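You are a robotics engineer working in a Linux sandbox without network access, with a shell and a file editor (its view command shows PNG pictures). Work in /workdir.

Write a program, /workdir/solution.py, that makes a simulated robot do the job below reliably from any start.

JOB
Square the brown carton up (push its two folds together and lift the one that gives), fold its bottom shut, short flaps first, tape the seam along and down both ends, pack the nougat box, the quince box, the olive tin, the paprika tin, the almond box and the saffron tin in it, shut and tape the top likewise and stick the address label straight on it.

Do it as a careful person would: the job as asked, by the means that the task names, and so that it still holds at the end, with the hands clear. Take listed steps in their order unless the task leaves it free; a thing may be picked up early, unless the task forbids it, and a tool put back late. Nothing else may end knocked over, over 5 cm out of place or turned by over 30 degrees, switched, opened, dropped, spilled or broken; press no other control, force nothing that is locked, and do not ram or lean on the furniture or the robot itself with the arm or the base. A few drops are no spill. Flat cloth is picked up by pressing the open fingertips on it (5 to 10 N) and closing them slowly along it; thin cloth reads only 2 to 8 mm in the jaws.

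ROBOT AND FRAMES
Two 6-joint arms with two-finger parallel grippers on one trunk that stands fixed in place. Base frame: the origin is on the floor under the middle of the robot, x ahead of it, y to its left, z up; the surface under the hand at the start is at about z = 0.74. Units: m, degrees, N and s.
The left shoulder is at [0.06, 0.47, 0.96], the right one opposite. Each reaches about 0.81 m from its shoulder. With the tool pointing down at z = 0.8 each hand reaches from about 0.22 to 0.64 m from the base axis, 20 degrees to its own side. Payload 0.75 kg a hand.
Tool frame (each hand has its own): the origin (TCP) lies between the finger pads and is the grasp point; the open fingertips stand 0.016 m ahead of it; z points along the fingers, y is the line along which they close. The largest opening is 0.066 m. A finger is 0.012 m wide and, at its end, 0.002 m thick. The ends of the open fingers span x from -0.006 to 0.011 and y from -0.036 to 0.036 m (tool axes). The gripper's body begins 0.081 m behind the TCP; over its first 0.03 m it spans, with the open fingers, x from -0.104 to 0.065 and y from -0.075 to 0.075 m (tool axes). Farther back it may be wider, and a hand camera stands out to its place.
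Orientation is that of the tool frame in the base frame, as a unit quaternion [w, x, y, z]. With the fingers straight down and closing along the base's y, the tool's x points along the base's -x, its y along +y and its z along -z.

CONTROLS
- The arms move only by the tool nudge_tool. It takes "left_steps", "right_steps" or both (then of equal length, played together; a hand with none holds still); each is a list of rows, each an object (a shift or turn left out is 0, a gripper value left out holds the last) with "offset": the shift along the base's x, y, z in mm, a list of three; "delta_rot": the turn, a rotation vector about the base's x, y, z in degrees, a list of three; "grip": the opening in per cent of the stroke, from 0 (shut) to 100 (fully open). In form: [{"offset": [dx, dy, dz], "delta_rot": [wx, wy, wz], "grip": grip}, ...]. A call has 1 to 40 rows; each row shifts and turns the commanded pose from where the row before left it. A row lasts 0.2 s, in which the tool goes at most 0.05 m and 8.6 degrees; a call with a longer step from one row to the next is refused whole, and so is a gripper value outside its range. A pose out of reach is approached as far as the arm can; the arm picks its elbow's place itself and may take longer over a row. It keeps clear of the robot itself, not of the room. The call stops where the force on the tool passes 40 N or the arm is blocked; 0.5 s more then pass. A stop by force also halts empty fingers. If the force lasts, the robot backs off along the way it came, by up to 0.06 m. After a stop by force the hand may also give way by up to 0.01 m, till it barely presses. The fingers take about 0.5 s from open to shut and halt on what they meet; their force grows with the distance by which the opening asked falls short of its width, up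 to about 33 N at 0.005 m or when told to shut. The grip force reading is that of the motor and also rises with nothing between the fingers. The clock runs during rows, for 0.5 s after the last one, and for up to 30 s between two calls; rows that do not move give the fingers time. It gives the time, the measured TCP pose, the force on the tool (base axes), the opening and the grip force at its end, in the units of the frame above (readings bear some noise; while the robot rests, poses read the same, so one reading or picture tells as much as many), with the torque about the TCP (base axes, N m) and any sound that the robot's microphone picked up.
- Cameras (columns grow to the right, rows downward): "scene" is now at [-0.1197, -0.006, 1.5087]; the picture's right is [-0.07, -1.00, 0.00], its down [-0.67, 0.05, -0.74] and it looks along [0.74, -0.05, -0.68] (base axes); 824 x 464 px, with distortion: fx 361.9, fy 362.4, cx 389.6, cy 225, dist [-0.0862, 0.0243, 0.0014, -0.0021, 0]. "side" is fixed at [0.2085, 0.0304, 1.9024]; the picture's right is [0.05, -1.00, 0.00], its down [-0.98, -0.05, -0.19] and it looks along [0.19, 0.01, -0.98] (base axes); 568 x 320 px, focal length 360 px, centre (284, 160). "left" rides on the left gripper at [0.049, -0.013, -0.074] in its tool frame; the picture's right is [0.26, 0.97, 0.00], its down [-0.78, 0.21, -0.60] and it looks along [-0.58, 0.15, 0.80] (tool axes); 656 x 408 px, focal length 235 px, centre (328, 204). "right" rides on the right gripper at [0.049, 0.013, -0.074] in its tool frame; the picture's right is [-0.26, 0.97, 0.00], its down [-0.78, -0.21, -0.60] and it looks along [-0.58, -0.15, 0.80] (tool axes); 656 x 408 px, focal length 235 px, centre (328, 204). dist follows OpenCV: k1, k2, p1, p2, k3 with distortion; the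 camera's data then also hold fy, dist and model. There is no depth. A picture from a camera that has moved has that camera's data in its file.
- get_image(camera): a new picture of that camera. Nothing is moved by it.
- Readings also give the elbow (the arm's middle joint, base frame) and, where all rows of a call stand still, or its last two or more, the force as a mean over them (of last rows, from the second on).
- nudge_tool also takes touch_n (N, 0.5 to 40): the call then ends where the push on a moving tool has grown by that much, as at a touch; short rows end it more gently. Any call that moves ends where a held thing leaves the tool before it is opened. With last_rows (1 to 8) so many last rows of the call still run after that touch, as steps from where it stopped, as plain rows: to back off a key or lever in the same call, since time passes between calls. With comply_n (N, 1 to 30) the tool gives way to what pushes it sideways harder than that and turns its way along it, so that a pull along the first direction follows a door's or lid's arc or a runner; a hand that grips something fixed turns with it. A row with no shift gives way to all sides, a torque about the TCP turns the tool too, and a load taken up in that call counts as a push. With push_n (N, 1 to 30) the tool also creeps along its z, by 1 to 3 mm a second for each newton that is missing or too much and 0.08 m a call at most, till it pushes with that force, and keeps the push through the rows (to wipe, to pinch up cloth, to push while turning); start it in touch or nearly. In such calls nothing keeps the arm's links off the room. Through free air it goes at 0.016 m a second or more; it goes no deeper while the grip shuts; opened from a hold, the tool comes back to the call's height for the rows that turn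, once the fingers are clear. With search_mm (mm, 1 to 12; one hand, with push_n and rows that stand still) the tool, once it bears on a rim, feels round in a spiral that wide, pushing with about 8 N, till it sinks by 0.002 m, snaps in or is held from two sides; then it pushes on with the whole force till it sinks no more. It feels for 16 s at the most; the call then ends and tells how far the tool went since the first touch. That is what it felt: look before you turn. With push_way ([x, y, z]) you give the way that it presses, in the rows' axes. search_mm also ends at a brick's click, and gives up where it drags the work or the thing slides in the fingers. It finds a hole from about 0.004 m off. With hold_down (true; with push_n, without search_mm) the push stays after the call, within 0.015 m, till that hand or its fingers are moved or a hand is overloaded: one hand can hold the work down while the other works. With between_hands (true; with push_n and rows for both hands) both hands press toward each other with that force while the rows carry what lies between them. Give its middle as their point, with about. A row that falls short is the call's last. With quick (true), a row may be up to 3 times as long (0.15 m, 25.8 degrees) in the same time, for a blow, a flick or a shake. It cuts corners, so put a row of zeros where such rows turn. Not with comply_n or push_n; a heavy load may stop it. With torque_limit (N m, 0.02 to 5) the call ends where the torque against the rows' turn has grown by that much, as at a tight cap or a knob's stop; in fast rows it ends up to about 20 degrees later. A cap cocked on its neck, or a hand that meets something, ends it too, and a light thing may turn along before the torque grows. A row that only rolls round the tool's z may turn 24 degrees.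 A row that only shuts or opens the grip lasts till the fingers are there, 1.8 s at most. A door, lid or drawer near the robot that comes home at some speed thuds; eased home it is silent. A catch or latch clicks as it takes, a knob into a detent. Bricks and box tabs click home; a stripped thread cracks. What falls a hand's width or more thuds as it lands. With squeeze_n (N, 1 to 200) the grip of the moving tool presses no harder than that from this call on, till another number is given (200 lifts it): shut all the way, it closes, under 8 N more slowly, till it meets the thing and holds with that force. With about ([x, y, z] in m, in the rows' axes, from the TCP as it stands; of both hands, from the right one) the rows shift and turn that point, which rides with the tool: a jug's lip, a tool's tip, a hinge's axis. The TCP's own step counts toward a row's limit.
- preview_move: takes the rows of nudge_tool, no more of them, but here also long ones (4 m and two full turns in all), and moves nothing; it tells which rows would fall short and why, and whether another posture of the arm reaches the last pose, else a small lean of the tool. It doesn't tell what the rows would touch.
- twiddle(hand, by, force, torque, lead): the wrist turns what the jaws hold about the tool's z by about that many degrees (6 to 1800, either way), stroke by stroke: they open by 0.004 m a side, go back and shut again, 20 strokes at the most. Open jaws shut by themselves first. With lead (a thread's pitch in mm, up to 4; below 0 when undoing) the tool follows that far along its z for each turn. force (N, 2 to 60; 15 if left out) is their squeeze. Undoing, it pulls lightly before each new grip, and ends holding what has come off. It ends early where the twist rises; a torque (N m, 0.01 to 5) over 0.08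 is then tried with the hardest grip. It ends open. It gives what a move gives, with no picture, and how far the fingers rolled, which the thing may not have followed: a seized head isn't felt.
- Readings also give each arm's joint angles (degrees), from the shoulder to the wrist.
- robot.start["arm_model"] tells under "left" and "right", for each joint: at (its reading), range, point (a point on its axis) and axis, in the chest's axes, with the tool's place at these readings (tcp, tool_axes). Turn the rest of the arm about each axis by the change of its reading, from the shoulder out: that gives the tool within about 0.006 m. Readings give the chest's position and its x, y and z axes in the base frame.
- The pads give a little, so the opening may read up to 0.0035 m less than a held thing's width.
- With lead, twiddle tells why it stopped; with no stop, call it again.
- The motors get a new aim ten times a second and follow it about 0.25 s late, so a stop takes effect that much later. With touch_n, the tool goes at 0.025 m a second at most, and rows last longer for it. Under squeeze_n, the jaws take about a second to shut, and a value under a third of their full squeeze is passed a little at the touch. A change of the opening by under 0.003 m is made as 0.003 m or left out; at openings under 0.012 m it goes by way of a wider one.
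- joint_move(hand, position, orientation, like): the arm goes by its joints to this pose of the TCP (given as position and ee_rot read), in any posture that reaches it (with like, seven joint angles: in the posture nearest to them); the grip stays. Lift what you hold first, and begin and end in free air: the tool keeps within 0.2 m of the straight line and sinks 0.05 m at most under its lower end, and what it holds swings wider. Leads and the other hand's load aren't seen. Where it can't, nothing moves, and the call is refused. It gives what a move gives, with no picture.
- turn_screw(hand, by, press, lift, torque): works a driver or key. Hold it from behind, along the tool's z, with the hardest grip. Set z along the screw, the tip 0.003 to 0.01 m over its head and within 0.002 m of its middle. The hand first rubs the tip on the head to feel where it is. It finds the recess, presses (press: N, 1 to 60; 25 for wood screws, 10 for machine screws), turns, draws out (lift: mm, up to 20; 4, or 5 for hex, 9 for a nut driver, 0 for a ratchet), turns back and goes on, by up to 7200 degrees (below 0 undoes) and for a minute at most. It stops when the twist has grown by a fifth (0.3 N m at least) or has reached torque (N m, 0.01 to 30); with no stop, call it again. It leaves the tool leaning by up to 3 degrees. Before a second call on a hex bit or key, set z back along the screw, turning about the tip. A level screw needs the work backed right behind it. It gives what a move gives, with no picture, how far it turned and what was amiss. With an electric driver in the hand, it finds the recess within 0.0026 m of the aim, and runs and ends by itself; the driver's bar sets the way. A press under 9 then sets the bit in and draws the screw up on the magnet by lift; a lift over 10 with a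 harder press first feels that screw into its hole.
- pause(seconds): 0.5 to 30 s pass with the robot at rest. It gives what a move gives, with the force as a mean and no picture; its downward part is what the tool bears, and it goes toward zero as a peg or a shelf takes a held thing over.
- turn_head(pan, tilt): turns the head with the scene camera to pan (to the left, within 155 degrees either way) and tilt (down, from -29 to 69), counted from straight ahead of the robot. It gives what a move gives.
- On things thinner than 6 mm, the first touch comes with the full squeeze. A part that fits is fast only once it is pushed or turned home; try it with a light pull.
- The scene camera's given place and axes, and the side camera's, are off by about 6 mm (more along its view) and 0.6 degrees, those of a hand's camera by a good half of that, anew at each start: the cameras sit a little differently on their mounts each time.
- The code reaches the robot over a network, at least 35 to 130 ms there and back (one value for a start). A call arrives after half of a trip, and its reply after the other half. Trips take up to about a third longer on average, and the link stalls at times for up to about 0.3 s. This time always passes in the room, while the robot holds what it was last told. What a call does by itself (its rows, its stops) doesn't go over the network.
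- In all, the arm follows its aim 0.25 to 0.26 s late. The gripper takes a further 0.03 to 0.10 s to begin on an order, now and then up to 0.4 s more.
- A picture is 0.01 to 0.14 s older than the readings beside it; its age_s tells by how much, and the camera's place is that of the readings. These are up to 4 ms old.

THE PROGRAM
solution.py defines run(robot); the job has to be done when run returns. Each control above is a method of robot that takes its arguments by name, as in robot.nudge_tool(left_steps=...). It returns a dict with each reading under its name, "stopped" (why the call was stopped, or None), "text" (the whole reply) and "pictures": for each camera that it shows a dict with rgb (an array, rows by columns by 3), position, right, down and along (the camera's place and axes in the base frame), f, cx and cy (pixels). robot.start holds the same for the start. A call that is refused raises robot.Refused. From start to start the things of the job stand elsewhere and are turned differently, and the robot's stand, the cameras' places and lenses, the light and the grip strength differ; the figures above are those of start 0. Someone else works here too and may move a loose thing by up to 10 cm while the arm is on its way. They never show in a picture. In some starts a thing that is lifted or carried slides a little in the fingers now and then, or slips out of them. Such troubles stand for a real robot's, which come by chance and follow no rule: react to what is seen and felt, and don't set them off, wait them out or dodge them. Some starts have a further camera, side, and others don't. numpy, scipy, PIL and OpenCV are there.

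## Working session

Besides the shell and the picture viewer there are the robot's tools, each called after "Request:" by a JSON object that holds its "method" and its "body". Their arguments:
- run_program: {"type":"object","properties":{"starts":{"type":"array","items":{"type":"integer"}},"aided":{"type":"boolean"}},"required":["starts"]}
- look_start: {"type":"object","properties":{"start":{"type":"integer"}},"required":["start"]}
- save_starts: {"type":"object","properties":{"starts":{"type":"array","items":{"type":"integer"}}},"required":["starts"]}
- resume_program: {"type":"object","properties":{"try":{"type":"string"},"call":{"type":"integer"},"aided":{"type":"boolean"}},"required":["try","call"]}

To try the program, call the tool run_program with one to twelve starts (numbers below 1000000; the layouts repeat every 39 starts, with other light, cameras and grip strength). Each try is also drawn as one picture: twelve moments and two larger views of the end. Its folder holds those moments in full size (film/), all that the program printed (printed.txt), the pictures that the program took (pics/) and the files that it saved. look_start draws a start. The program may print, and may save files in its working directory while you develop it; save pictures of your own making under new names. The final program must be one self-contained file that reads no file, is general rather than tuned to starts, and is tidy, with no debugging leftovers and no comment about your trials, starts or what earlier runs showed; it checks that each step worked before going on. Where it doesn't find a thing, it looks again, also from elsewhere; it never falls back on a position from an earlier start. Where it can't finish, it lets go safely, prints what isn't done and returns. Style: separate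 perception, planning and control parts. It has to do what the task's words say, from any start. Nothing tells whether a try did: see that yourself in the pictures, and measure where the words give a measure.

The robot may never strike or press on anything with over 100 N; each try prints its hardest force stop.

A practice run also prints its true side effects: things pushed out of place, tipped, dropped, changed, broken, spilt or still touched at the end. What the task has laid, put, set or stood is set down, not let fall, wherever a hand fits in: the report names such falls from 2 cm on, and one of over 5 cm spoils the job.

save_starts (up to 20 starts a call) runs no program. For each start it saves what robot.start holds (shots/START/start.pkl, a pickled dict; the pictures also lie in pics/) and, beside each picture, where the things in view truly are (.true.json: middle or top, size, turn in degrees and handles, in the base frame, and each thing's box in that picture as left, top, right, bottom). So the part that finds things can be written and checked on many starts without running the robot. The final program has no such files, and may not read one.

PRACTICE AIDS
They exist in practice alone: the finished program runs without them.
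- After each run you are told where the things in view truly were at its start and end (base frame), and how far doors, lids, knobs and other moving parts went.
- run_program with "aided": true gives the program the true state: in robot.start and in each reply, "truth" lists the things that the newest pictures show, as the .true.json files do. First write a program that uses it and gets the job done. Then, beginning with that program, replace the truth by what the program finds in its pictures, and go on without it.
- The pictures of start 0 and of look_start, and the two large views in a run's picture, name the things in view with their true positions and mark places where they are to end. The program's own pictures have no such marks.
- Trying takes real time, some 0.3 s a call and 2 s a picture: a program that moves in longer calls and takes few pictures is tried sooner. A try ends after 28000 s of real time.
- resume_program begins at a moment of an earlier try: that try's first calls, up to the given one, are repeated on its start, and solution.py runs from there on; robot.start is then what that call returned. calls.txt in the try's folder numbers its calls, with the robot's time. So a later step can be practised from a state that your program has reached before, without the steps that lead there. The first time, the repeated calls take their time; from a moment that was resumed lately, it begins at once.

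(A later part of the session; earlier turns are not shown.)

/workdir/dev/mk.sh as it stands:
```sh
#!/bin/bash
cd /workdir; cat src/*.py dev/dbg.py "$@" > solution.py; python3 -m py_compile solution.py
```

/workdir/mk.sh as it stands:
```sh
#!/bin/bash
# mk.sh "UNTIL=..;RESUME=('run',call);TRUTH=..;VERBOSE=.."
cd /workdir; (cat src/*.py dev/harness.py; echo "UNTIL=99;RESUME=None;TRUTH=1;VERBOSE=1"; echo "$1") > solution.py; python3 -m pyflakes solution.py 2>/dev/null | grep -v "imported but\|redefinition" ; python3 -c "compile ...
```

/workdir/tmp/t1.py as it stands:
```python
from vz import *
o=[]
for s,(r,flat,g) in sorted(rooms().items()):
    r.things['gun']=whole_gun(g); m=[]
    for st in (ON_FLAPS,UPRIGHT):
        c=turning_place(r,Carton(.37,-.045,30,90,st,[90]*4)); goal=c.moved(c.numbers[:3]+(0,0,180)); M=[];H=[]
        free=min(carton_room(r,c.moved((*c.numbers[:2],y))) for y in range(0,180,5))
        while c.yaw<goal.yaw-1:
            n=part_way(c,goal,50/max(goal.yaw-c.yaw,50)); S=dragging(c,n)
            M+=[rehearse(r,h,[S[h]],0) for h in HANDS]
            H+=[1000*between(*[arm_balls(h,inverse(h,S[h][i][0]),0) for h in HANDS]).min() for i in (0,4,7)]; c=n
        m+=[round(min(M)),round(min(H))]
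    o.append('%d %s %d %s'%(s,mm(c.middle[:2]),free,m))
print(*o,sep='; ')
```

```bash
cd /workdir && sed -i 's/1000\*between(\*\[arm_balls(h,inverse(h,S\[h\]\[i\]\[0\]),0) for h in HANDS\])/1000*between(*[arm_balls(h,inverse(h,S[h][i][0]),0) for h in HANDS]).min()/' tmp/t1.py && export PYTHONPATH=dev:tmp:$PYTHONPATH OMP_NUM_THREADS=1 && time python3 tmp/t1.py; cat dev/harness.py
```

```text
0 [370, -45] 57 [13, 62, 14, 62]; 1 [370, -45] 72 [13, 62, 14, 62]; 2 [370, -45] 40 [13, 62, 14, 62]; 3 [370, -45] 72 [13, 62, 14, 62]; 4 [370, -45] 23 [13, 62, 14, 62]; 5 [370, -45] 35 [13, 62, 14, 62]; 6 [370, -45] 72 [13, 62, 14, 62]; 7 [370, -45] 68 [13, 62, 14, 62]; 8 [370, -45] 68 [13, 62, 14, 62]; 9 [370, -45] 72 [13, 62, 14, 62]; 10 [370, -45] 66 [13, 62, 14, 62]; 11 [370, -45] 58 [13, 62, 14, 62]; 12 [370, -45] 68 [13, 62, 14, 62]; 13 [370, -45] 72 [13, 62, 14, 62]; 14 [370, -45] 68 [13, 62, 14, 62]; 15 [360, 30] 27 [11, 60, 15, 60]; 16 [360, 0] 45 [13, 60, 15, 62]; 17 [370, -45] 35 [13, 62, 14, 62]; 18 [370, -45] 72 [13, 62, 14, 62]; 19 [370, -45] 68 [13, 62, 14, 62]; 20 [370, -45] 72 [13, 62, 14, 62]; 21 [370, -45] 54 [13, 62, 14, 62]; 22 [370, -45] 53 [13, 62, 14, 62]; 23 [370, -45] 34 [13, 62, 14, 62]; 24 [370, -45] 72 [13, 62, 14, 62]; 25 [370, -45] 45 [13, 62, 14, 62]; 26 [370, -45] 69 [13, 62, 14, 62]; 27 [370, -45] 68 [13, 62, 14, 62]; 28 [370, -45] 72 [13, 62, 14, 62]; 29 [370, -45] 48 [13, 62, 14, 62]; 30 [370, -45] 72 [13, 62, 14, 62]; 31 [370, -45] 72 [13, 62, 14, 62]; 32 [370, -45] 72 [13, 62, 14, 62]; 33 [370, -45] 68 [13, 62, 14, 62]; 34 [370, -45] 66 [13, 62, 14, 62]; 35 [360, 30] 22 [11, 60, 15, 60]; 36 [360, -60] 14 [13, 62, 14, 62]; 37 [370, -45] 56 [13, 62, 14, 62]; 38 [370, -45] 70 [13, 62, 14, 62]


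# ---------------------------------------------------------------- development harness
import builtins, pickle, time, glob, copy, traceback, sys, os
np.set_printoptions(precision=1, suppress=True, linewidth=200)
def log(*a):
    with open('log.txt','a') as f: builtins.print(*a,file=f)
def mm(v): return (np.asarray(v)*1000).round().astype(int).tolist()
def _panels(th,fl):
    e=vec(cosd(th),0,sind(th)); n=vec(-sind(th),0,cosd(th)); A=vec(-.105,0,.0035); B=vec(.105,0,.0035)
    W={'front':((A+B)/2-Z*.002,Z,.049),'back':((A+B)/2+e*.14+Z*.002,-Z,.049),'left':(A+e*.07+n*.002,-n,.045),'right':(B+e*.07-n*.002,n,.045)}; o={}
    for k,(c,inw,h) in W.items():
        o['brown carton' if k=='front' else f'brown carton {k} wall']=c
        for s,nm in ((-1,'bottom'),(1,'top')):
            nm=f'brown carton {k} {nm} flap'; a=fl.get(nm,0); o[nm]=c+s*Y*h+.035*(s*Y*cosd(a)+inw*sind(a))
    return o
_TH=[0]
def true_carton(T,like,off=0*Z):
    fl={n:t['now'] for n,t in T.items() if 'flap' in n}
    ths=[t['now'] if 'back' not in n else 180-t['now'] for n,t in T.items() if n.endswith('wall')]; th=_TH[0]=ths[0] if ths else _TH[0] or (180-like.corner if like.stance==UPRIGHT else like.corner); P=_panels(th,fl)
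    ns=[n for n in P if n in T]
    if len(ns)<3 and like.stance==UPRIGHT and 'brown carton' in T and 'brown carton inside' in T and abs(T['brown carton']['centre'][2]-.79)<.004:
        f=vec(*T['brown carton']['centre']); d=unit((T['brown carton inside']['top']-f)*(1,1,0)); y=T['brown carton']['yaw']; w=cross(Z,heading(y)); y+=180*(w@d<0)
        c=Carton(*(f+cross(Z,heading(y))*.072+off)[:2],y,180-th if ths else like.corner,UPRIGHT,[fl.get(f'brown carton {k} top flap',np.nan) for k in ('right','back','left','front')]).facing(like.yaw)
        c.seen=~np.isnan(c.flaps); c.flaps=np.where(c.seen,c.flaps,like.flaps); c.odd=False; return c
    if len(ns)<3: return None
    A=np.array([P[n] for n in ns]); B=np.array([T[n]['centre'] for n in ns]); R=Rotation.align_vectors(B-B.mean(0),A-A.mean(0))[0].as_matrix(); K=Pose(B.mean(0)-R@A.mean(0),R)
    m=K@(vec(0,0,.0035)+.07*vec(cosd(th),0,sind(th)))+off; yaw=atan2d(R[1,0],R[0,0])
    if abs(R[2,1])<.7: c=Carton(*m[:2],like.yaw+wrap(yaw-like.yaw),th,LYING,like.flaps*0); c.odd=abs(R[2,2])<.99; return c
    up=R[2,1]>0; end='top' if up else 'bottom'; order=('right','front','left','back') if up else ('right','back','left','front')
    c=Carton(*m[:2],yaw,180-th if up else th,UPRIGHT if up else ON_FLAPS,[fl.get(f'brown carton {k} {end} flap',np.nan) for k in order]).facing(like.yaw)
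    c.seen=~np.isnan(c.flaps); c.flaps=np.where(c.seen,c.flaps,like.flaps); c.odd=abs(R[2,1])<.995 or abs(m[2]-c.middle[2])>.004; return c
def true_gun(t,off=0*Z):
    from scipy.optimize import least_squares
    c=np.array(t['centre'])+off; d=np.array(t['handles'][0])+off-c; way=unit(d*(1,1,0)); p=atan2d(d[2],norm(d[:2]))+10.7
    nose,up=-way*cosd(p)-Z*sind(p),Z*cosd(p)-way*sind(p); R0=np.column_stack([nose,up,cross(nose,up)]) if t['tilt']>45 else rot_z(t['yaw'])
    def f(w):
        R=from_rotvec(w)@R0; return np.r_[(R@vec(-.093,-.0175,0)-d)/.0006,(np.degrees(np.arccos(np.clip(R[2,2],-1,1)))-t['tilt'])/.3,wrap(atan2d(R[1,0],R[0,0])-t['yaw'])/.3]
    R=from_rotvec(least_squares(f,np.zeros(3)+.01).x)@R0; return Pose(c-R@GUN_CENTRE,R)
def gs(g,c): d=g.p-c.top; return 'al %d sd %d up %d p %.0f roll %.0f yaw %.0f'%(*mm([-d@c.u,d@c.w,d[2]]),atan2d(-g.R[2,0],g.R[2,1]),np.degrees(np.arcsin(g.R[2,2])),np.degrees(np.arcsin(-g.R[:,2]@c.u)))
def grip_error(g,tool): e=(tool@GUN_GRIP.inverse()).inverse()@g; return 'shift %s turn %s'%(mm(e@GUN_GRIP.p-GUN_GRIP.p),to_rotvec(e.R).round())
def cs(c): return '%s %s y%.0f c%.1f %s'%(c.stance[:2],mm(c.middle[:2]),c.yaw,c.corner,c.flaps.round().astype(int).tolist() if c.stance!=LYING else '')+(' ODD' if getattr(c,'odd',0) else '')
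def _flat(o):
    if isinstance(o,(Pose,Box,Carton,Arm,Room,Eyes)): return ('@',type(o).__name__,_flat(o.__dict__))
    if isinstance(o,dict): return {k:_flat(v) for k,v in o.items()}
    if isinstance(o,list): return [_flat(v) for v in o]
    return copy.deepcopy(o)
def _unflat(o):
    if isinstance(o,tuple) and o and isinstance(o[0],str) and o[0]=='@': x=object.__new__(globals()[o[1]]); x.__dict__.update(_unflat(o[2])); return x
    if isinstance(o,dict): return {k:_unflat(v) for k,v in o.items()}
    if isinstance(o,list): return [_unflat(v) for v in o]
    return o
class Spy:
    def __init__(s,robot): s.r=robot; s.start=robot.start; s.Refused=robot.Refused; s.T={}; s.n=0; s.t=robot.start.get('time_s',0)
    def __getattr__(s,name):
        def call(**k):
            r=getattr(s.r,name)(**k); s.n+=1; s.t=r.get('time_s',s.t); s.last=r
            if name=='get_image': s.T={t['name']:t for t in r.get('truth') or []}
            odd=[k[:60] for k in r if 'reach' in k]
            if r.get('stopped') or odd or r.get('sound'): log('  !%d t%d'%(s.n,s.t),sys._getframe(1).f_code.co_name,(r.get('stopped') or '')[:75],*odd,r.get('sound') or '',r.get('left_ft_force'),r.get('right_ft_force'))
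            return r
        return call
class DevJob(Job):
    def __init__(s,robot):
        if 'left_position' not in robot.start: robot.start=robot.pause(seconds=.5)
        spy=Spy(robot); s.V=[]; s.snaps={}; s.off=0*Z; s.done=0
        if RESUME:
            C=[(_unflat(pickle.load(open(f'/workdir/runs/{r}/snaps.pkl','rb'))[n]),n) for r,n in (RESUME if isinstance(RESUME,list) else [RESUME])]; s.robot=spy; s.body=Body(spy)
            snap,spy.n=min(C,key=lambda c:abs(c[0].get('t',0)-spy.t)*.1*('t' in c[0])+sum(norm(c[0]['arms'][h].q-s.body.arms[h].q) for h in HANDS)); s.taken=dict.fromkeys(HANDS); s.piles=dict(EMPTY); s.__dict__.update(snap); s.room.gun_home=snap.get('gun_home') or s.room.gun_home; s.gun_found=snap.get('gun_found') or s.room.gun_home
            s.body.arms=s.arms; s.body.left,s.body.right=s.arms['left'],s.arms['right']; s.body.take(robot.start)
        else: Job.__init__(s,spy)
    def snap(s,name):
        s.t=s.robot.t
        s.snaps[s.robot.n]=_flat({k:v for k,v in s.__dict__.items() if k not in('robot','body','V','W','snaps','overview','taken')}); log('== %s call %d t%d'%(name,s.robot.n,s.robot.t))
    def look(s,name='scene',hiding=HANDS):
        v=Job.look(s,name,hiding); s.seen=s.robot.T; s.W=getattr(s,'W',[])[-3:]+[v]
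        s.V.append(dict(name=name,n=s.robot.n,by=[sys._getframe(i).f_code.co_name for i in range(1,5)],pic=dict(v.picture,rgb=cv2.imencode('.png',v.picture['rgb'])[1]),T=s.robot.T,off=s.off,
            **_flat(dict(pose=v.pose,balls=np.concatenate([s.balls(h) for h in hiding]),tools={h:a.pose for h,a in s.arms.items()},carton=s.carton,gun=s.gun,label=s.label,goods=s.goods,grip=getattr(s,'grip',None)))))
        return v
    def say(s,*hs): log('  t%d'%s.robot.t,sys._getframe(2).f_code.co_name,*[f"{h[0]}:{mm(s.arms[h].pose.p)} sh{mm(s.arms[h].shortfall)} F{s.arms[h].force.round().astype(int).tolist()} w{s.arms[h].opening*1000:.1f}" for h in hs])
    def work(s,strokes,*a,**k):
        ok=Job.work(s,strokes,*a,**k)
        if getattr(s,'P',None) is not None: s.P.append(' '.join('%d/%d'%tuple(mm([(t-s.carton.middle)@s.carton.u,t[2]-TABLE])) for t in (s.arms[h].pose@vec(BACK_EDGE,0,TIP) for h in HANDS))+';')
        if getattr(s,'K',None) is not None: s.K.append('%.1f/%d'%(s.body.right.overload,1000*s.body.right.shortfall@s.carton.w))
        if VERBOSE>3: s.look(); c=true_carton(s.seen,s.carton,s.off); log('  now',s.robot.n,c and cs(c))
        if VERBOSE>2: s.say(*strokes)
        return ok
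    def hold(s,t):
        Job.hold(s,t)
        if VERBOSE>1: s.say(*HANDS); s.look(); c=true_carton(s.seen,s.carton,s.off); log('  held',c and cs(c))
    def pop_open(s,h):
        s.P=[]; r=Job.pop_open(s,h)
        if r: c=true_carton(s.seen,s.carton,s.off); log("  POP FAILED",h,r,cs(s.carton),'->',c and cs(c),*s.P)
        s.P=None; return r
    def overbend(s,t):
        if getattr(s,'P',None): c=true_carton(s.seen,s.carton,s.off); log("  POP",c and round(c.corner),*s.P[:-1])
        s.P=None; Job.overbend(s,t)
    def find_the_rest(s,view):
        t=[t for t in (true_carton(v['T'],s.carton) for v in s.V[-8:]) if t]; t=t and t[-1]
        if t: s.off=(s.carton.middle-t.middle)*(1,1,0); log('flat',cs(s.carton),'true',cs(t),'zero',s.eyes.zero('left'),s.eyes.zero('right'))
        Job.find_the_rest(s,view)
    def judge(s,old,what):
        t=true_carton(s.seen,s.carton.with_flaps(dict(enumerate(old.flaps))),s.off) if s.seen else None; c=s.carton
        if t is None: log('  %s %d ?'%(what,s.robot.n),cs(c)); return None
        bad=norm(t.middle-c.middle)>.005 or abs(t.yaw-c.yaw)>3 or abs(t.corner-c.corner)>3.5 or np.abs(t.flaps-c.flaps).max()>12
        if bad or VERBOSE or t.odd or norm(t.middle-old.middle)>.012: log('  %s %d'%(what,s.robot.n),cs(t),*(['!!VISION',cs(c)] if bad else ['d',mm((c.middle-t.middle)[:2]),'%.1f %.1f'%(c.yaw-t.yaw,c.corner-t.corner)]))
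        if bad and TRUTH: s.note_carton(t); return norm(t.middle-old.middle)
    def see_carton(s,*a,**k):
        old=s.carton; t0=time.process_time()
        try: r=Job.see_carton(s,*a,**k)
        except Failure:
            if not (TRUTH and s.seen): raise
            log('  !!LOST'); r=0
        s.V[-1]['args']=(a,k); r2=s.judge(old,sys._getframe(1).f_code.co_name)
        return r if r2 is None else r2
    def see_gun_in_hand(s,*a):
        try: Job.see_gun_in_hand(s,*a)
        finally:
            t=s.seen.get('green tape gun'); arm=s.arms['right']; g=arm.pose@s.grip.inverse(); t=t and true_gun(t,s.off)
            if VERBOSE>1 or t and norm(t.p-g.p)>.008 or sys.exc_info()[0]: log('   gun %d'%s.robot.n,gs(g,s.carton),'| true',t and gs(t,s.carton),t and grip_error(t,arm.pose),'w%.1f'%(arm.opening*1000),sys.exc_info()[1] or '')
    def roll(s,leg,lead=0,**k):
        Job.roll(s,leg,lead,**k)
        if leg=='onto the far end': s.L.append('%.0f:%.1f'%(lead*1000,(s.t6-s.arms['right'].twist)/(cross((s.arms['right'].pose@s.grip.inverse()).p-s.arms['right'].pose.p,-s.carton.u)@s.arms['right'].pose.R[:,2])))
        if leg=="up the far end": log('   far',*s.L,'w%.1f'%(s.arms['right'].opening*1000))
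        if VERBOSE>1 and lead: log('   ',leg,'lead %.1f t6 %.2f'%(lead*1000,s.arms['right'].twist),gs(s.arms['right'].pose@s.grip.inverse(),s.carton))
        if VERBOSE>2 and lead:
            s.look(); t=s.seen.get('green tape gun'); c=true_carton(s.seen,s.carton,s.off); log('      true',t and gs(true_gun(t,s.off),c or s.carton),c and cs(c))
    def press_on(s,*a):
        if VERBOSE>1: log('    free t6 %.2f'%s.arms['right'].twist)
        s.L=[]; s.t6=s.arms['right'].twist
        return Job.press_on(s,*a)
    def keep_abreast(s,strokes):
        s.K=[]; r=Job.keep_abreast(s,strokes); log('   abreast',s.robot.n,list(strokes)[-1][0]*(len(strokes)==1),*s.K,'z',*[mm(s.arms[h].shortfall[2]) for h in HANDS]); s.K=None; return r
    def span_long_flaps(s):
        r=Job.span_long_flaps(s); m=s.arms['left'].pose.p-spanning(s.carton)[-1][0].p; t=true_carton(s.seen,s.carton,s.off)
        log('   span',r,mm([m@s.carton.w,m[2]]),t and 'c%.1f %d %d'%(t.corner,*t.flaps[[1,3]])); return r
    def lift_gun_off(s): log('   lift off',s.robot.n,sys.exc_info()[1]); Job.lift_gun_off(s)
    def bare_part(s):
        n=len(s.V); r=Job.bare_part(s); c=s.carton; o=[]; P=np.linspace(.032,.096,5)
        for w in s.W[-min(3,len(s.V)-n-1):]:
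            o+=[w.name[0]]+mm([tape_on_lid(c,w,(-.016,0,.016)),tape_on_end(c,w,NEAR)] if w.name=='scene' else [tape_on_lid(c,w,-P)] if w.name=='right' else [tape_on_lid(c,w,P),tape_on_end(c,w,FAR)])
        w=s.W[-1]; log('  taped',r or True,s.robot.n,*o)
        return r
    def find_dropped(s,n):
        r=Job.find_dropped(s,n); t=s.seen.get(n); b=s.goods[n]
        log('  dropped',s.robot.n,n,r,mm(2*b.half),mm(b.pose.p),'true',t and (mm(t['centre']+s.off),t['tilt'])); return r
    def see_which(s,*a): r=Job.see_which(s,*a); s.judge(a[0],'which'); return r
    def see_lying_carton(s): old=s.carton; Job.see_lying_carton(s); s.judge(old,'lying')
    def check(s,name,centre,yaw,period):
        t=getattr(s,'seen',{}).get(name)
        if not t: return None
        d=centre-t['centre']-s.off; a=wrap(yaw-t['yaw'],period); bad=norm(d[:2])>.007 or abs(a)>6
        if s.done and (bad and (norm(d[:2])>.007 or t['tilt']<45) or VERBOSE) or norm(d[:2])>.02: log('  %s %d'%(name,s.robot.n),'!!VISION' if bad else '',mm(d),round(a),'tilt',t['tilt'])
        return (np.array(t['centre'])+s.off,yaw-a) if bad and TRUTH else None
    def note_gun(s,g):
        if sys._getframe(1).f_code.co_name!='put_gun_down':
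            t=s.check('green tape gun',g@GUN_CENTRE,yaw_of(g),360)
            if t: g=lying_gun((*t[0][:2],t[1]))
        Job.note_gun(s,g)
    def note_feeder(s,p):
        t=s.check('address label',p[0].pose.p,yaw_of(p[0].pose)-90,180); Job.note_feeder(s,feeder_parts((*t[0][:2],t[1]+90)) if t else p)
    def note_goods(s,n,b):
        t=s.check(n,b.pose.p,yaw_of(b.pose),180); Job.note_goods(s,n,Box(Pose(t[0],rot_z(t[1])),b.half) if t else b)
def run(robot):
    job=DevJob(robot); t0=time.process_time()
    try:
        steps=job.steps()
        while job.done<min(len(steps),UNTIL):
            job.snap(steps[job.done][0]); steps[job.done][1](); job.done+=1
        job.snap('end')
    except Exception: log(traceback.format_exc(limit=-4).replace('^','').replace('~','')); job.let_go()
    finally:
        log('cpu %d'%(time.process_time()-t0)); pickle.dump(job.V,open('views.pkl','wb')); pickle.dump(job.snaps,open('snaps.pkl','wb'))
real	0m5.919s
user	0m5.837s
sys	0m0.052s
```

```bash
cd /workdir && ./mk.sh "UNTIL=11;RESUME=('129_start464',216);TRUTH=0;VERBOSE=1" && grep "==" runs/129_start464/log.txt && sed -n 575,760p src/g_job.py
```

```text
== finding the things call 0 t0
== squaring the carton up call 72 t152
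== standing it bottom up call 104 t225
== folding the bottom shut call 113 t247
== taping the bottom call 216 t479
        self.follow(strokes, 2, 3, step=0.012)
        self.body.settle("right")
        self.grasp(strokes, 200, gun_load(self.grip))
        del self.room.things["gun"]
        self.work(strokes, 3, step=0.02)

    def put_gun_down(self):
        """Lays the gun in its place, if it is still in the hand, and looks where it lies."""
        arm = self.arms["right"]
        with contextlib.suppress(Slipped):
            if self.loads["right"] is not None:
                strokes = {"right": fetching_gun(self.room.gun_home, self.grip)[::-1]}
                self.approach("right", [strokes["right"]], flips=(False, True))
                self.follow(strokes, 1, 2)
                self.body.settle("right")
                self.work(strokes, 2, 4, step=0.006)
        gun = arm.pose @ self.grip.inverse()
        self.note_gun(lying_gun((*(gun @ GUN_CENTRE)[:2], yaw_of(gun))))
        self.release("right", 0.036)
        self.follow({"right": [stop(arm.goal - arm.goal.R[:, 2] * back + Z * up) for back, up in ((0.035, 0), (0.06, 0.03))]})
        self.see_gun_closely()

    def put_gun_back(self):
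        for _ in range(4):
            self.put_gun_down()
            if gun_gap(self.gun, self.room.gun_home) < 0.4:
                return self.park("right")
            with contextlib.suppress(Slipped):
                self.take_gun()
        raise Failure("the tape gun does not come back to its place")

    def move_gun(self):
        with contextlib.suppress(Slipped):
            self.take_gun()
        self.put_gun_back()

    def roll(self, leg, lead=0, step=0.008):
        holding = self.arms["left"].pose.p
        self.work({"right": taping(self.carton, self.grip, leg, lead=lead)}, step=step)
        if norm(self.arms["left"].pose.p - holding) > 0.012:
            raise Slipped("the carton has given way under the tape gun")

    def steer(self, leg):
        """Puts the roller where this leg ends, however the gun has moved in the jaws."""
        for _ in range(3):
            self.see_gun_in_hand()
            end = taping(self.carton, self.grip, leg)[-1:]
            if norm((end[0][0] @ self.grip.inverse()).p - (self.arms["right"].pose @ self.grip.inverse()).p) < 0.006:
                return
            self.work({"right": end})

    def press_on(self, legs, way, force, lead, most):
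        """Leads the roller into an end of the carton, so that the wrist feels it all along; returns how far it is led."""
        arm = self.arms["right"]
        free, lever = arm.twist, cross((arm.pose @ self.grip.inverse()).p - arm.pose.p, way) @ arm.pose.R[:, 2]
        for leg in legs:
            for _ in range(4):
                self.roll(leg, lead)
                lack = force - (free - arm.twist) / lever
                if -2.5 < lack < 0.8 or lack > 0 and lead >= most:
                    break
                lead = min(lead + np.clip(lack / 350, -0.004, 0.005), most)
        return lead

    def ready_gun(self):
        """Brings the gun over the far end, with a new grip if it slides on the way."""
        for _ in range(5):
            try:
                self.take_gun()
                self.check_grip()
                self.approach("right", [taping(self.carton, self.grip, *TAPING)], but=("left",))
                self.body.settle("right")
                return self.steer("over the far end")
            except Slipped:
                self.put_gun_down()
        raise Failure("the tape gun does not stay in the hand")

    def lay_tape(self):
        """One strip, without lifting the roller."""
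        self.roll("behind the far end", step=0.015)
        self.steer("behind the far end")
        self.roll("up the far end", self.press_on(["onto the far end"], -self.carton.u, 5.2, 0.014, 0.018))
        self.see_gun_in_hand(True)
        self.roll("to the left hand")
        self.see_gun_in_hand(True, END_ON)
        self.pin()
        if gapes(self.carton, self.look()):
            raise Slipped("the right flap has come up beside the tape gun")
        for leg in ("past the middle", "to the near edge"):
            self.roll(leg)
            self.see_gun_in_hand(True, END_ON)
        self.roll("round the near edge")
        self.steer("round the near edge")
        self.press_on([("near end", depth) for depth in NEAR_DEPTHS], self.carton.u, 3.6, 0.009, 0.023)
        self.roll("off", step=0.015)

    def tape(self):
        """Weak jaws cannot press the roller on the far end, so one that stays bare is turned to the front."""
        for attempt in range(5):
            self.ready_gun()
            try:
                self.lay_tape()
            except Slipped:
                with contextlib.suppress(Slipped):
                    self.lift_gun_off()
            self.back_off("left", self.carton.w * 0.04 + Z * 0.04)
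            self.park("left")
            self.put_gun_back()
            bare = self.bare_part()
            if not bare:
                return
            if bare == "far end" and attempt % 2:
                self.turn_round()
            self.see_carton(dict.fromkeys((LEFT, RIGHT), (10, 90)), 0.04)
            self.shut_long_flaps()
        raise Failure(f"the tape does not take on the {bare}")

    def turn_round(self):
        self.bring_to(turning_place, 33)
        goal = self.carton.moved(self.carton.numbers[:3] + (0, 0, 180))
        for _ in range(8):
            before = self.carton
            self.drag_toward(goal)
            self.park(*HANDS)
            if self.see_which(*(part_way(before, self.carton, part) for part in (1, 0.7, 0.35))).yaw > goal.yaw - 12:
                return
        raise Failure("the carton does not turn round")

    def lift_gun_off(self):
        roller = (self.arms["right"].pose @ self.grip.inverse()).p - self.carton.top
        out = self.carton.u * np.sign(roller @ self.carton.u) * 0.012 * (roller[2] < 0)
        self.room.things["carton"] = self.carton.with_flaps({LEFT: 35, RIGHT: 35}).parts()
        self.back_off("right", out, out + Z * (0.06 - roller[2]))

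    def bare_part(self):
        """What lacks its tape, if anything. Glare and the carton hide parts of the strip from the head; the hands look at these."""
        moved, view = self.see_carton(radius=0.04), self.look()
        if tape_on_lid(self.carton, view, (-0.016, 0, 0.016)) < 0.05:
            return "seam"
        if tape_on_end(self.carton, view, NEAR) < 0.05:
            return "near end"
        if moved > MOVED:
            self.bring_to(taping_station, 33)
        c, places = self.carton, np.linspace(0.032, 0.096, 5)
        if tape_on_lid(c, self.look_at_end("right", -1, (0.1, 0.07, 0.13), 0.024), -places) < 0.12:
            return "seam"
        view = self.look_at_end("left", 1, (0.165, 0.07, 0.09), 0.064)
        if tape_on_lid(c, view, places) < 0.12:
            return "seam"
        return "far end" if tape_on_end(c, view, FAR) < 0.1 else None

    def look_at_end(self, hand, way, eye, depth):
        """A picture of one half of the lid, and of its end wall down to this depth."""
        c = self.carton
        points = [c.top + c.u * way * along + c.w * aside - Z * down
                  for along, down in ((0.03, 0), (0.109, depth / 2), (0.109, depth)) for aside in (-0.055, 0, 0.055)]
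        view = self.look_closely(hand, points, eye[2], (0.02, 0.05), way * (c.u * eye[0] + c.w * eye[1]))
        self.park(hand)
        return view

    def pin(self):
        """The left hand makes way for the tape gun."""
        left = self.arms["left"].goal
        self.follow({"left": [stop(left), stop(left + Z * 0.015 + self.carton.w * 0.03), pinning(self.carton)[0]]})
        self.body.grip("left", 0.012)
        self.see_carton()
        self.work({"left": pinning(self.carton)}, 1)

    def turn_over(self):
        for _ in range(3):
            self.bring_to(packing_station, 33)
            goal = packing_station(self.room, self.carton)
            strokes = self.line_up(lambda: one_way(turning_over(self.carton, goal)), self.see_carton,
                                   {"left": 0.066, "right": 0}, {"left": (True,)})
            self.follow(strokes, 1, 2)
            self.body.settle(*HANDS)
            self.work(strokes, 2, 4, step=0.004)
            self.work(strokes, 4, -3, step=0.012, turn=5)
            self.follow(strokes, -3)
            self.park(*HANDS)
            if self.see_which(Carton(*goal.numbers[:3], 180 - self.carton.corner, UPRIGHT), self.carton).stance == UPRIGHT:
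                return self.see_carton(dict.fromkeys(range(4), (-24, 24)))
        raise Failure("the carton does not turn over")

    def splay(self):
        strokes = self.line_up(lambda: {h: [splaying(self.carton, h)] for h in HANDS}, self.see_carton, both(0.03))
```

Request:
{"method": "resume_program", "body": {"try": "129_start464", "call": 216, "aided": true}}

```text
start 464: the program ran to its end; ended at 2284 s after 975 calls; force stops 0; side effects: none; picture: runs/134_start464/film.png
truly, at the start (base frame, m): brown carton middle [0.365, 0.212, 0.742], turned -77.0 degrees; nougat box middle [0.397, 0.609, 0.762], turned 4.0 degrees; brown carton inside top [0.324, 0.202, 0.813], turned -77.0 degrees; quince box middle [0.351, 0.526, 0.767], turned 4.0 degrees; olive tin middle [0.455, 0.533, 0.765], turned 4.0 degrees; paprika tin middle [0.346, 0.446, 0.77], turned 4.0 degrees; almond box middle [0.46, 0.453, 0.768], turned 4.0 degrees; saffron tin middle [0.407, 0.385, 0.762], turned 4.0 degrees; address label middle [0.431, -0.337, 0.815], turned -123.0 degrees; brown carton back bottom flap middle [0.316, 0.056, 0.751], turned to 0.0 degrees (shut 90.0, open 0.0); brown carton back wall middle [0.397, 0.076, 0.751], turned to 178.0 degrees (shut 90.0, open 0.0); goods board middle [0.404, 0.51, 0.745], turned 4.0 degrees; brown carton front bottom flap middle [0.283, 0.192, 0.742], turned to 0.0 degrees (shut 90.0, open 0.0); brown carton left top flap middle [0.434, 0.265, 0.748], turned to 0.0 degrees (shut 90.0, open 0.0); brown carton left wall middle [0.357, 0.246, 0.748], turned to 2.0 degrees (shut 90.0, open 0.0); brown carton left bottom flap middle [0.279, 0.227, 0.748], turned to 0.0 degrees (shut 90.0, open 0.0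)
truly, at the end (base frame, m): brown carton middle [0.334, 0.132, 0.79], turned 29.0 degrees; nougat box middle [0.319, 0.044, 0.759], turned -61.0 degrees; brown carton inside top [0.369, 0.069, 0.748], turned 29.0 degrees; quince box middle [0.356, 0.091, 0.76], turned -59.0 degrees; olive tin middle [0.429, 0.081, 0.762], turned 115.0 degrees; paprika tin middle [0.39, 0.033, 0.763], turned -61.0 degrees; almond box middle [0.357, 0.092, 0.795], turned -61.0 degrees; saffron tin middle [0.391, 0.03, 0.8], turned 116.0 degrees; address label middle [0.389, 0.037, 0.84], turned -61.0 degrees; label feeder middle [0.463, -0.358, 0.777], turned -123.0 degrees; goods board middle [0.404, 0.51, 0.745], turned 4.0 degrees; brown carton front top flap middle [0.352, 0.101, 0.838], turned to 90.4 degrees (shut 90.0, open 0.0); brown carton right top flap middle [0.432, 0.104, 0.834], turned to 91.0 degrees (shut 90.0, open 0.0)
truly, parts that move: brown carton back bottom flap turns from 90 (shut) to 0 (open) degrees: 0 at the start, 0 to 90.8 on the way, 90 at the end; brown carton back wall turns from 90 (shut) to 0 (open) degrees: 178 at the start, 90.1 to 178 on the way, 90.2 at the end; brown carton front bottom flap turns from 90 (shut) to 0 (open) degrees: 0 at the start, 0 to 90.8 on the way, 90 at the end; brown carton left top flap turns from 90 (shut) to 0 (open) degrees: 0 at the start, 0 to 142.9 on the way, 91 at the end; brown carton left wall turns from 90 (shut) to 0 (open) degrees: 2 at the start, 2 to 89.8 on the way, 89.8 at the end; brown carton left bottom flap turns from 90 (shut) to 0 (open) degrees: 0 at the start, 0 to 96.6 on the way, 89.7 at the end; brown carton right bottom flap turns from 90 (shut) to 0 (open) degrees: 96.6 at the start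, 89.7 to 96.6 on the way, 89.7 at the end; brown carton right wall turns from 90 (shut) to 0 (open) degrees: 89.9 at the start, 89.7 to 89.9 on the way, 89.8 at the end
```

```bash
cd /workdir && cat runs/134_start464/printed.txt; cat runs/134_start464/log.txt | sed 's/  */ /g' | grep -v "abreast\|span True\|POP \| gun \|address label\|green tape\| box \| tin " | cut -c1-150 | head -150
```

```text
== taping the bottom call 216 t479
 far 14:3.5 18:3.7 w21.9
 pin 245 on [366, -54] y29 c89.8 [94, 91, 94, 91] d [2, 0] 0.2 0.2
 bare_part 275 on [366, -52] y29 c89.8 [90, 89, 93, 90] d [1, -1] -0.2 0.5
 taped far end 282 s 277 399 r 533 l 639 18
 tape 283 on [366, -52] y29 c89.8 [90, 89, 93, 90] d [0, -1] -0.3 0.5
 line_up 286 on [365, -53] y29 c89.8 [93, 91, 93, 90] d [1, 0] -0.3 0.2
 span_long_flaps 303 on [367, -55] y29 c89.8 [92, 90, 92, 90] d [1, -1] -0.3 0.2
 far 14:2.8 18:3.2 w21.9
 pin 337 on [366, -53] y29 c89.8 [92, 90, 92, 90] d [1, 0] 0.1 0.4
 bare_part 369 on [366, -53] y29 c89.8 [90, 90, 92, 90] d [1, -1] -0.2 0.8
 taped far end 376 s 275 395 r 530 l 640 15
 line_up 381 on [366, -53] y29 c89.8 [92, 90, 92, 90] d [1, -1] -0.0 0.7
 bring_to 392 ? on [362, -8] y27 c90.3 [90, 89, 90, 89]
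 line_up 395 on [361, -8] y27 c89.8 [92, 90, 92, 90] d [1, -1] -0.3 0.5
 which 401 on [375, 0] y66 c89.8 [91, 89, 91, 89] d [0, 0] -0.2 0.4
 line_up 404 on [375, 0] y66 c89.8 [91, 90, 91, 90] d [0, 1] -0.7 0.6
 which 410 on [382, 7] y105 c89.8 [91, 89, 91, 89] d [-1, 0] 0.1 -0.4
 line_up 413 on [382, 7] y105 c89.8 [91, 90, 91, 90] d [-1, 0] 0.0 -0.4
 which 419 on [386, 12] y142 c89.8 [91, 89, 90, 89] d [-1, 0] -0.0 -1.1
 line_up 422 on [386, 12] y141 c89.8 [91, 90, 91, 90] d [-1, 0] 0.2 -1.2
 which 428 ? on [384, 12] y179 c89.0 [90, 88, 90, 88]
 line_up 431 on [383, 13] y179 c89.8 [91, 90, 91, 90] d [1, 0] 0.3 -0.1
 which 437 ? on [358, -5] y206 c90.0 [90, 88, 90, 88]
 tape 438 ? on [356, -6] y206 c91.5 [90, 85, 90, 76]
 line_up 443 on [358, -5] y26 c89.8 [91, 90, 91, 90] !!VISION on [356, -6] y26 c91.6 [90, 77, 90, 85]
 bring_to 454 on [367, -56] y27 c89.8 [90, 76, 91, 90] d [-1, -1] -0.1 1.7
 line_up 457 on [366, -56] y27 c89.8 [91, 90, 91, 90] !!VISION on [366, -57] y27 c90.4 [90, 77, 90, 85]
 span_long_flaps 474 on [367, -58] y27 c89.8 [90, 90, 90, 90] d [1, -1] -0.4 0.1
 far 14:3.3 18:3.6 w22.3
 pin 505 on [366, -55] y27 c89.7 [90, 90, 90, 90] d [1, 0] 0.2 0.4
 bare_part 541 on [366, -54] y27 c89.7 [90, 90, 90, 90] d [1, -1] -0.3 0.6
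 taped True 548 s 276 317 r 607 l 659 227
== turning the carton over call 548 t1065
 line_up 553 on [366, -55] y27 c89.7 [90, 90, 90, 90] d [1, -1] -0.1 0.6
 bring_to 562 ? on [400, 11] y37 c90.4 [90, 89, 90, 89]
 line_up 567 on [400, 11] y37 c89.7 [90, 90, 90, 90] d [1, 0] -0.5 0.6
 which 580 ? up [402, 15] y38 c90.8 [1, 0, 0, 2]
 turn_over 581 ? up [403, 15] y38 c91.0 [2, 0, -1, 3]
== packing the goods call 581 t1156
 line_up 584 up [402, 15] y39 c90.3 [0, 0, 0, 0] d [1, -1] -0.4 0.6
 splay 596 up [403, 17] y39 c90.5 [3, -73, -1, -73] d [0, -1] 0.4 0.0
 line_up 607 up [402, 17] y39 c90.3 [0, -73, 0, -74] d [1, 0] 0.3 0.1
 line_up 625 up [397, 23] y39 c90.3 [0, -72, 0, -73] d [1, 0] 0.2 0.1
 line_up 644 up [397, 23] y39 c90.3 [0, -72, 0, -73] d [1, 0] 0.1 0.0
 line_up 661 up [397, 23] y39 c90.3 [0, -73, 0, -73] d [1, 0] 0.2 0.0
 line_up 678 up [395, 26] y39 c90.3 [0, -73, 0, -73] d [1, 0] 0.2 0.1
 !694 t1361 send stopped in row 5 (left hand): the held thing left the tool; the commanded p [-0.9, 0.8, -2.2] [0.0, -0.3, 0.0]
 line_up 713 up [395, 26] y39 c90.3 [0, -72, 0, -73] d [1, 0] 0.3 0.2
== folding the top shut call 720 t1405
 line_up 723 up [395, 26] y39 c90.3 [0, -72, 0, -73] d [1, -1] 0.3 0.3
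 which 733 ? up [394, 25] y39 c90.5 [84, -72, 83, -75]
 fold_short_flaps 734 ? up [394, 25] y39 c90.6 [84, -71, 83, -74]
 line_up 737 up [394, 25] y39 c90.3 [86, -72, 84, -73] d [-1, 0] 0.1 0.2
 raise_long_flaps 746 ? up [387, 21] y39 c91.2 [83, 6, 81, 9]
 line_up 749 up [389, 22] y40 c90.3 [86, 7, 84, 8] d [-2, -1] -0.6 1.0
 bring_to 758 up [367, -47] y30 c90.3 [83, 6, 84, 8] d [-2, 0] -0.4 1.1
 line_up 761 up [367, -47] y30 c90.3 [86, 7, 84, 8] d [-2, -1] -0.4 1.1
 span_long_flaps 778 up [367, -47] y30 c90.3 [90, 91, 98, 91] d [1, -1] 0.1 0.2
== taping the top call 778 t1555
 far 14:3.5 18:3.1 w22.1
 pin 805 up [367, -47] y30 c90.2 [96, 91, 96, 91] d [2, 0] 0.5 0.0
 bare_part 837 ? up [369, -47] y30 c90.4 [90, 89, 90, 90]
 taped far end 844 s 235 302 r 531 l 642 33
 tape 845 ? up [369, -47] y30 c90.5 [90, 85, 90, 87]
 line_up 848 up [368, -47] y30 c90.2 [95, 91, 95, 91] d [-1, -2] 0.3 2.5
 span_long_flaps 865 up [368, -46] y30 c90.2 [90, 91, 94, 91] d [1, -1] -0.1 0.4
 far 14:3.3 18:3.6 w21.8
 pin 899 up [368, -47] y30 c90.2 [94, 91, 94, 91] d [0, 0] 0.6 0.9
 bare_part 936 ? up [370, -47] y30 c90.3 [90, 89, 90, 89]
 taped far end 943 s 224 306 r 535 l 646 38
 line_up 948 up [368, -47] y30 c90.2 [94, 91, 94, 91] d [1, -1] 0.5 0.9
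 bring_to 959 ? up [359, -4] y31 c90.3 [90, 89, 90, 89]
 line_up 962 up [357, -4] y31 c90.2 [93, 91, 93, 91] d [1, 0] -0.1 0.1
 which 968 ? up [365, 5] y73 c90.7 [90, 89, 90, 89]
 line_up 971 up [364, 5] y72 c90.2 [93, 91, 93, 91] d [0, 1] -0.3 1.0
 which 977 ? up [383, 5] y106 c89.8 [90, 89, 90, 89]
 line_up 980 up [383, 5] y106 c90.2 [93, 90, 93, 90] d [0, 0] -0.2 -0.4
 which 986 ? up [398, 25] y134 c88.9 [90, 89, 90, 88]
 line_up 989 up [398, 25] y134 c90.2 [93, 90, 93, 90] d [0, 0] -0.3 -1.4
 which 995 ? up [391, 26] y169 c87.7 [90, 88, 90, 88]
 line_up 998 up [393, 25] y169 c90.2 [93, 90, 93, 90] d [-5, 1] 1.0 -0.7
 which 1004 up [366, 2] y202 c90.1 [90, 88, 90, 88] d [2, -1] -0.3 0.0
 tape 1005 up [366, 2] y202 c91.8 [90, 88, 90, 88] d [-2, -1] -0.3 0.0
 line_up 1010 up [366, 2] y22 c90.2 [93, 90, 93, 90] !!VISION up [364, 0] y22 c92.2 [90, 77, 90, 84]
 bring_to 1021 ? up [367, -45] y29 c91.9 [90, 78, 90, 84]
 line_up 1024 up [368, -44] y28 c90.2 [92, 90, 92, 90] !!VISION up [366, -46] y29 c93.0 [90, 78, 90, 85]
 span_long_flaps 1040 up [368, -44] y28 c90.2 [90, 90, 92, 90] d [1, 0] 0.1 0.1
 far 14:3.5 18:3.8 w22.1
 pin 1074 up [369, -44] y29 c90.2 [92, 90, 92, 90] d [1, 0] -0.0 -0.2
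 bare_part 1108 ? up [370, -45] y29 c90.2 [90, 90, 90, 90]
 taped True 1115 s 231 264 r 521 l 648 160
== sticking the label on call 1115 t2146
 line_up 1133 up [369, -44] y28 c90.2 [92, 90, 92, 90] d [2, -1] -0.0 -0.0
 line_up 1156 up [369, -44] y29 c90.2 [91, 90, 91, 90] d [2, -1] -0.2 -0.0
 bring_to 1167 up [368, 73] y29 c90.2 [91, 90, 90, 90] d [2, 0] -0.3 0.0
== end call 1191 t2284
cpu 119
```

View /workdir/runs/134_start464/film.png

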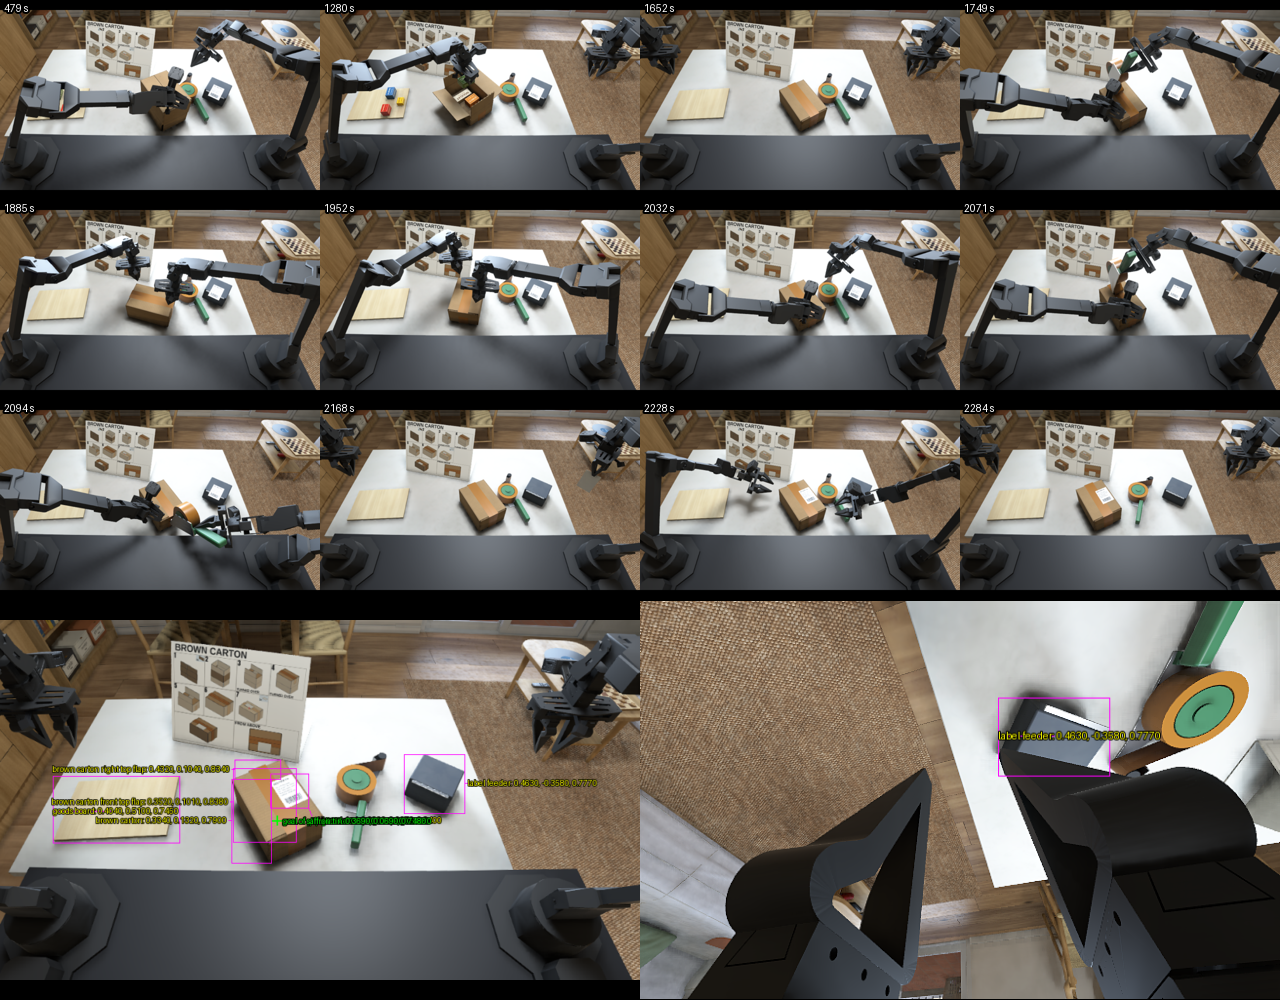

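```bash
cd /workdir && export PYTHONPATH=dev:tmp:$PYTHONPATH OMP_NUM_THREADS=1 && cat tmp/e3.py && cat tmp/l1.py && python3 tmp/e3.py 134
```

```text
from vz import *
import os
def crop(w,P,size):
    uv=w.project(np.array(P)); c=(uv.min(0)+uv.max(0))/2; r=(uv.max(0)-uv.min(0))/2+4; s=np.array(size); r=s/2*max(2*r/s)
    return draw(w,[],box=np.r_[c-r,c+r],size=size)
ims=[];names=[]
for d in sorted(glob.glob('/workdir/runs/%s*'%sys.argv[1])):
    F=sorted(glob.glob(d+'/pics/*.png'),key=lambda f:int(f.split('/')[-1].split('_')[0])); k=0
    for i in range(24,len(F)):
        if F[i].endswith('left.png') and F[i-1].endswith('right.png'):
            c=max((find_carton(Carton(.365,-.045,30,90,st,[90]*4),View('scene',load(F[i-2])),.06) for st in (ON_FLAPS,UPRIGHT)),key=lambda r:r[1])[0]
            for f,sg in ((F[i-1],-1),(F[i],1)):
                w=View('x',load(f)); ims.append(crop(w,[c.top+c.u*sg*a+c.w*b-Z*z for a,z in((.109,.07),(.04,0)) for b in(-.06,.06)],(190,170)))
                names.append(d[-3:]+(' bot' if c.stance==ON_FLAPS else ' top')+(' far' if sg>0 else ' near'))
montage(ims,8,names=names)
from vz import *
ims=[];names=[]
for d in sorted(glob.glob('runs/%s_*'%sys.argv[1])):
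    F=sorted(glob.glob(d+'/pics/*_scene.png'),key=lambda f:int(f.split('/')[-1].split('_')[0]))
    for f,c in zip(F[-3:],((0.36,-0.43,1.0),(0.38,-0.07,0.92),(0.37,-0.05,0.84))):
        v=View('scene',load(f)); u=v.project(vec(*c)); r=62
        ims.append(draw(v,[],box=(u[0]-r,u[1]-r,u[0]+r,u[1]+r),size=(260,260))); names.append(d[-3:])
montage(ims,6,names=names)
```

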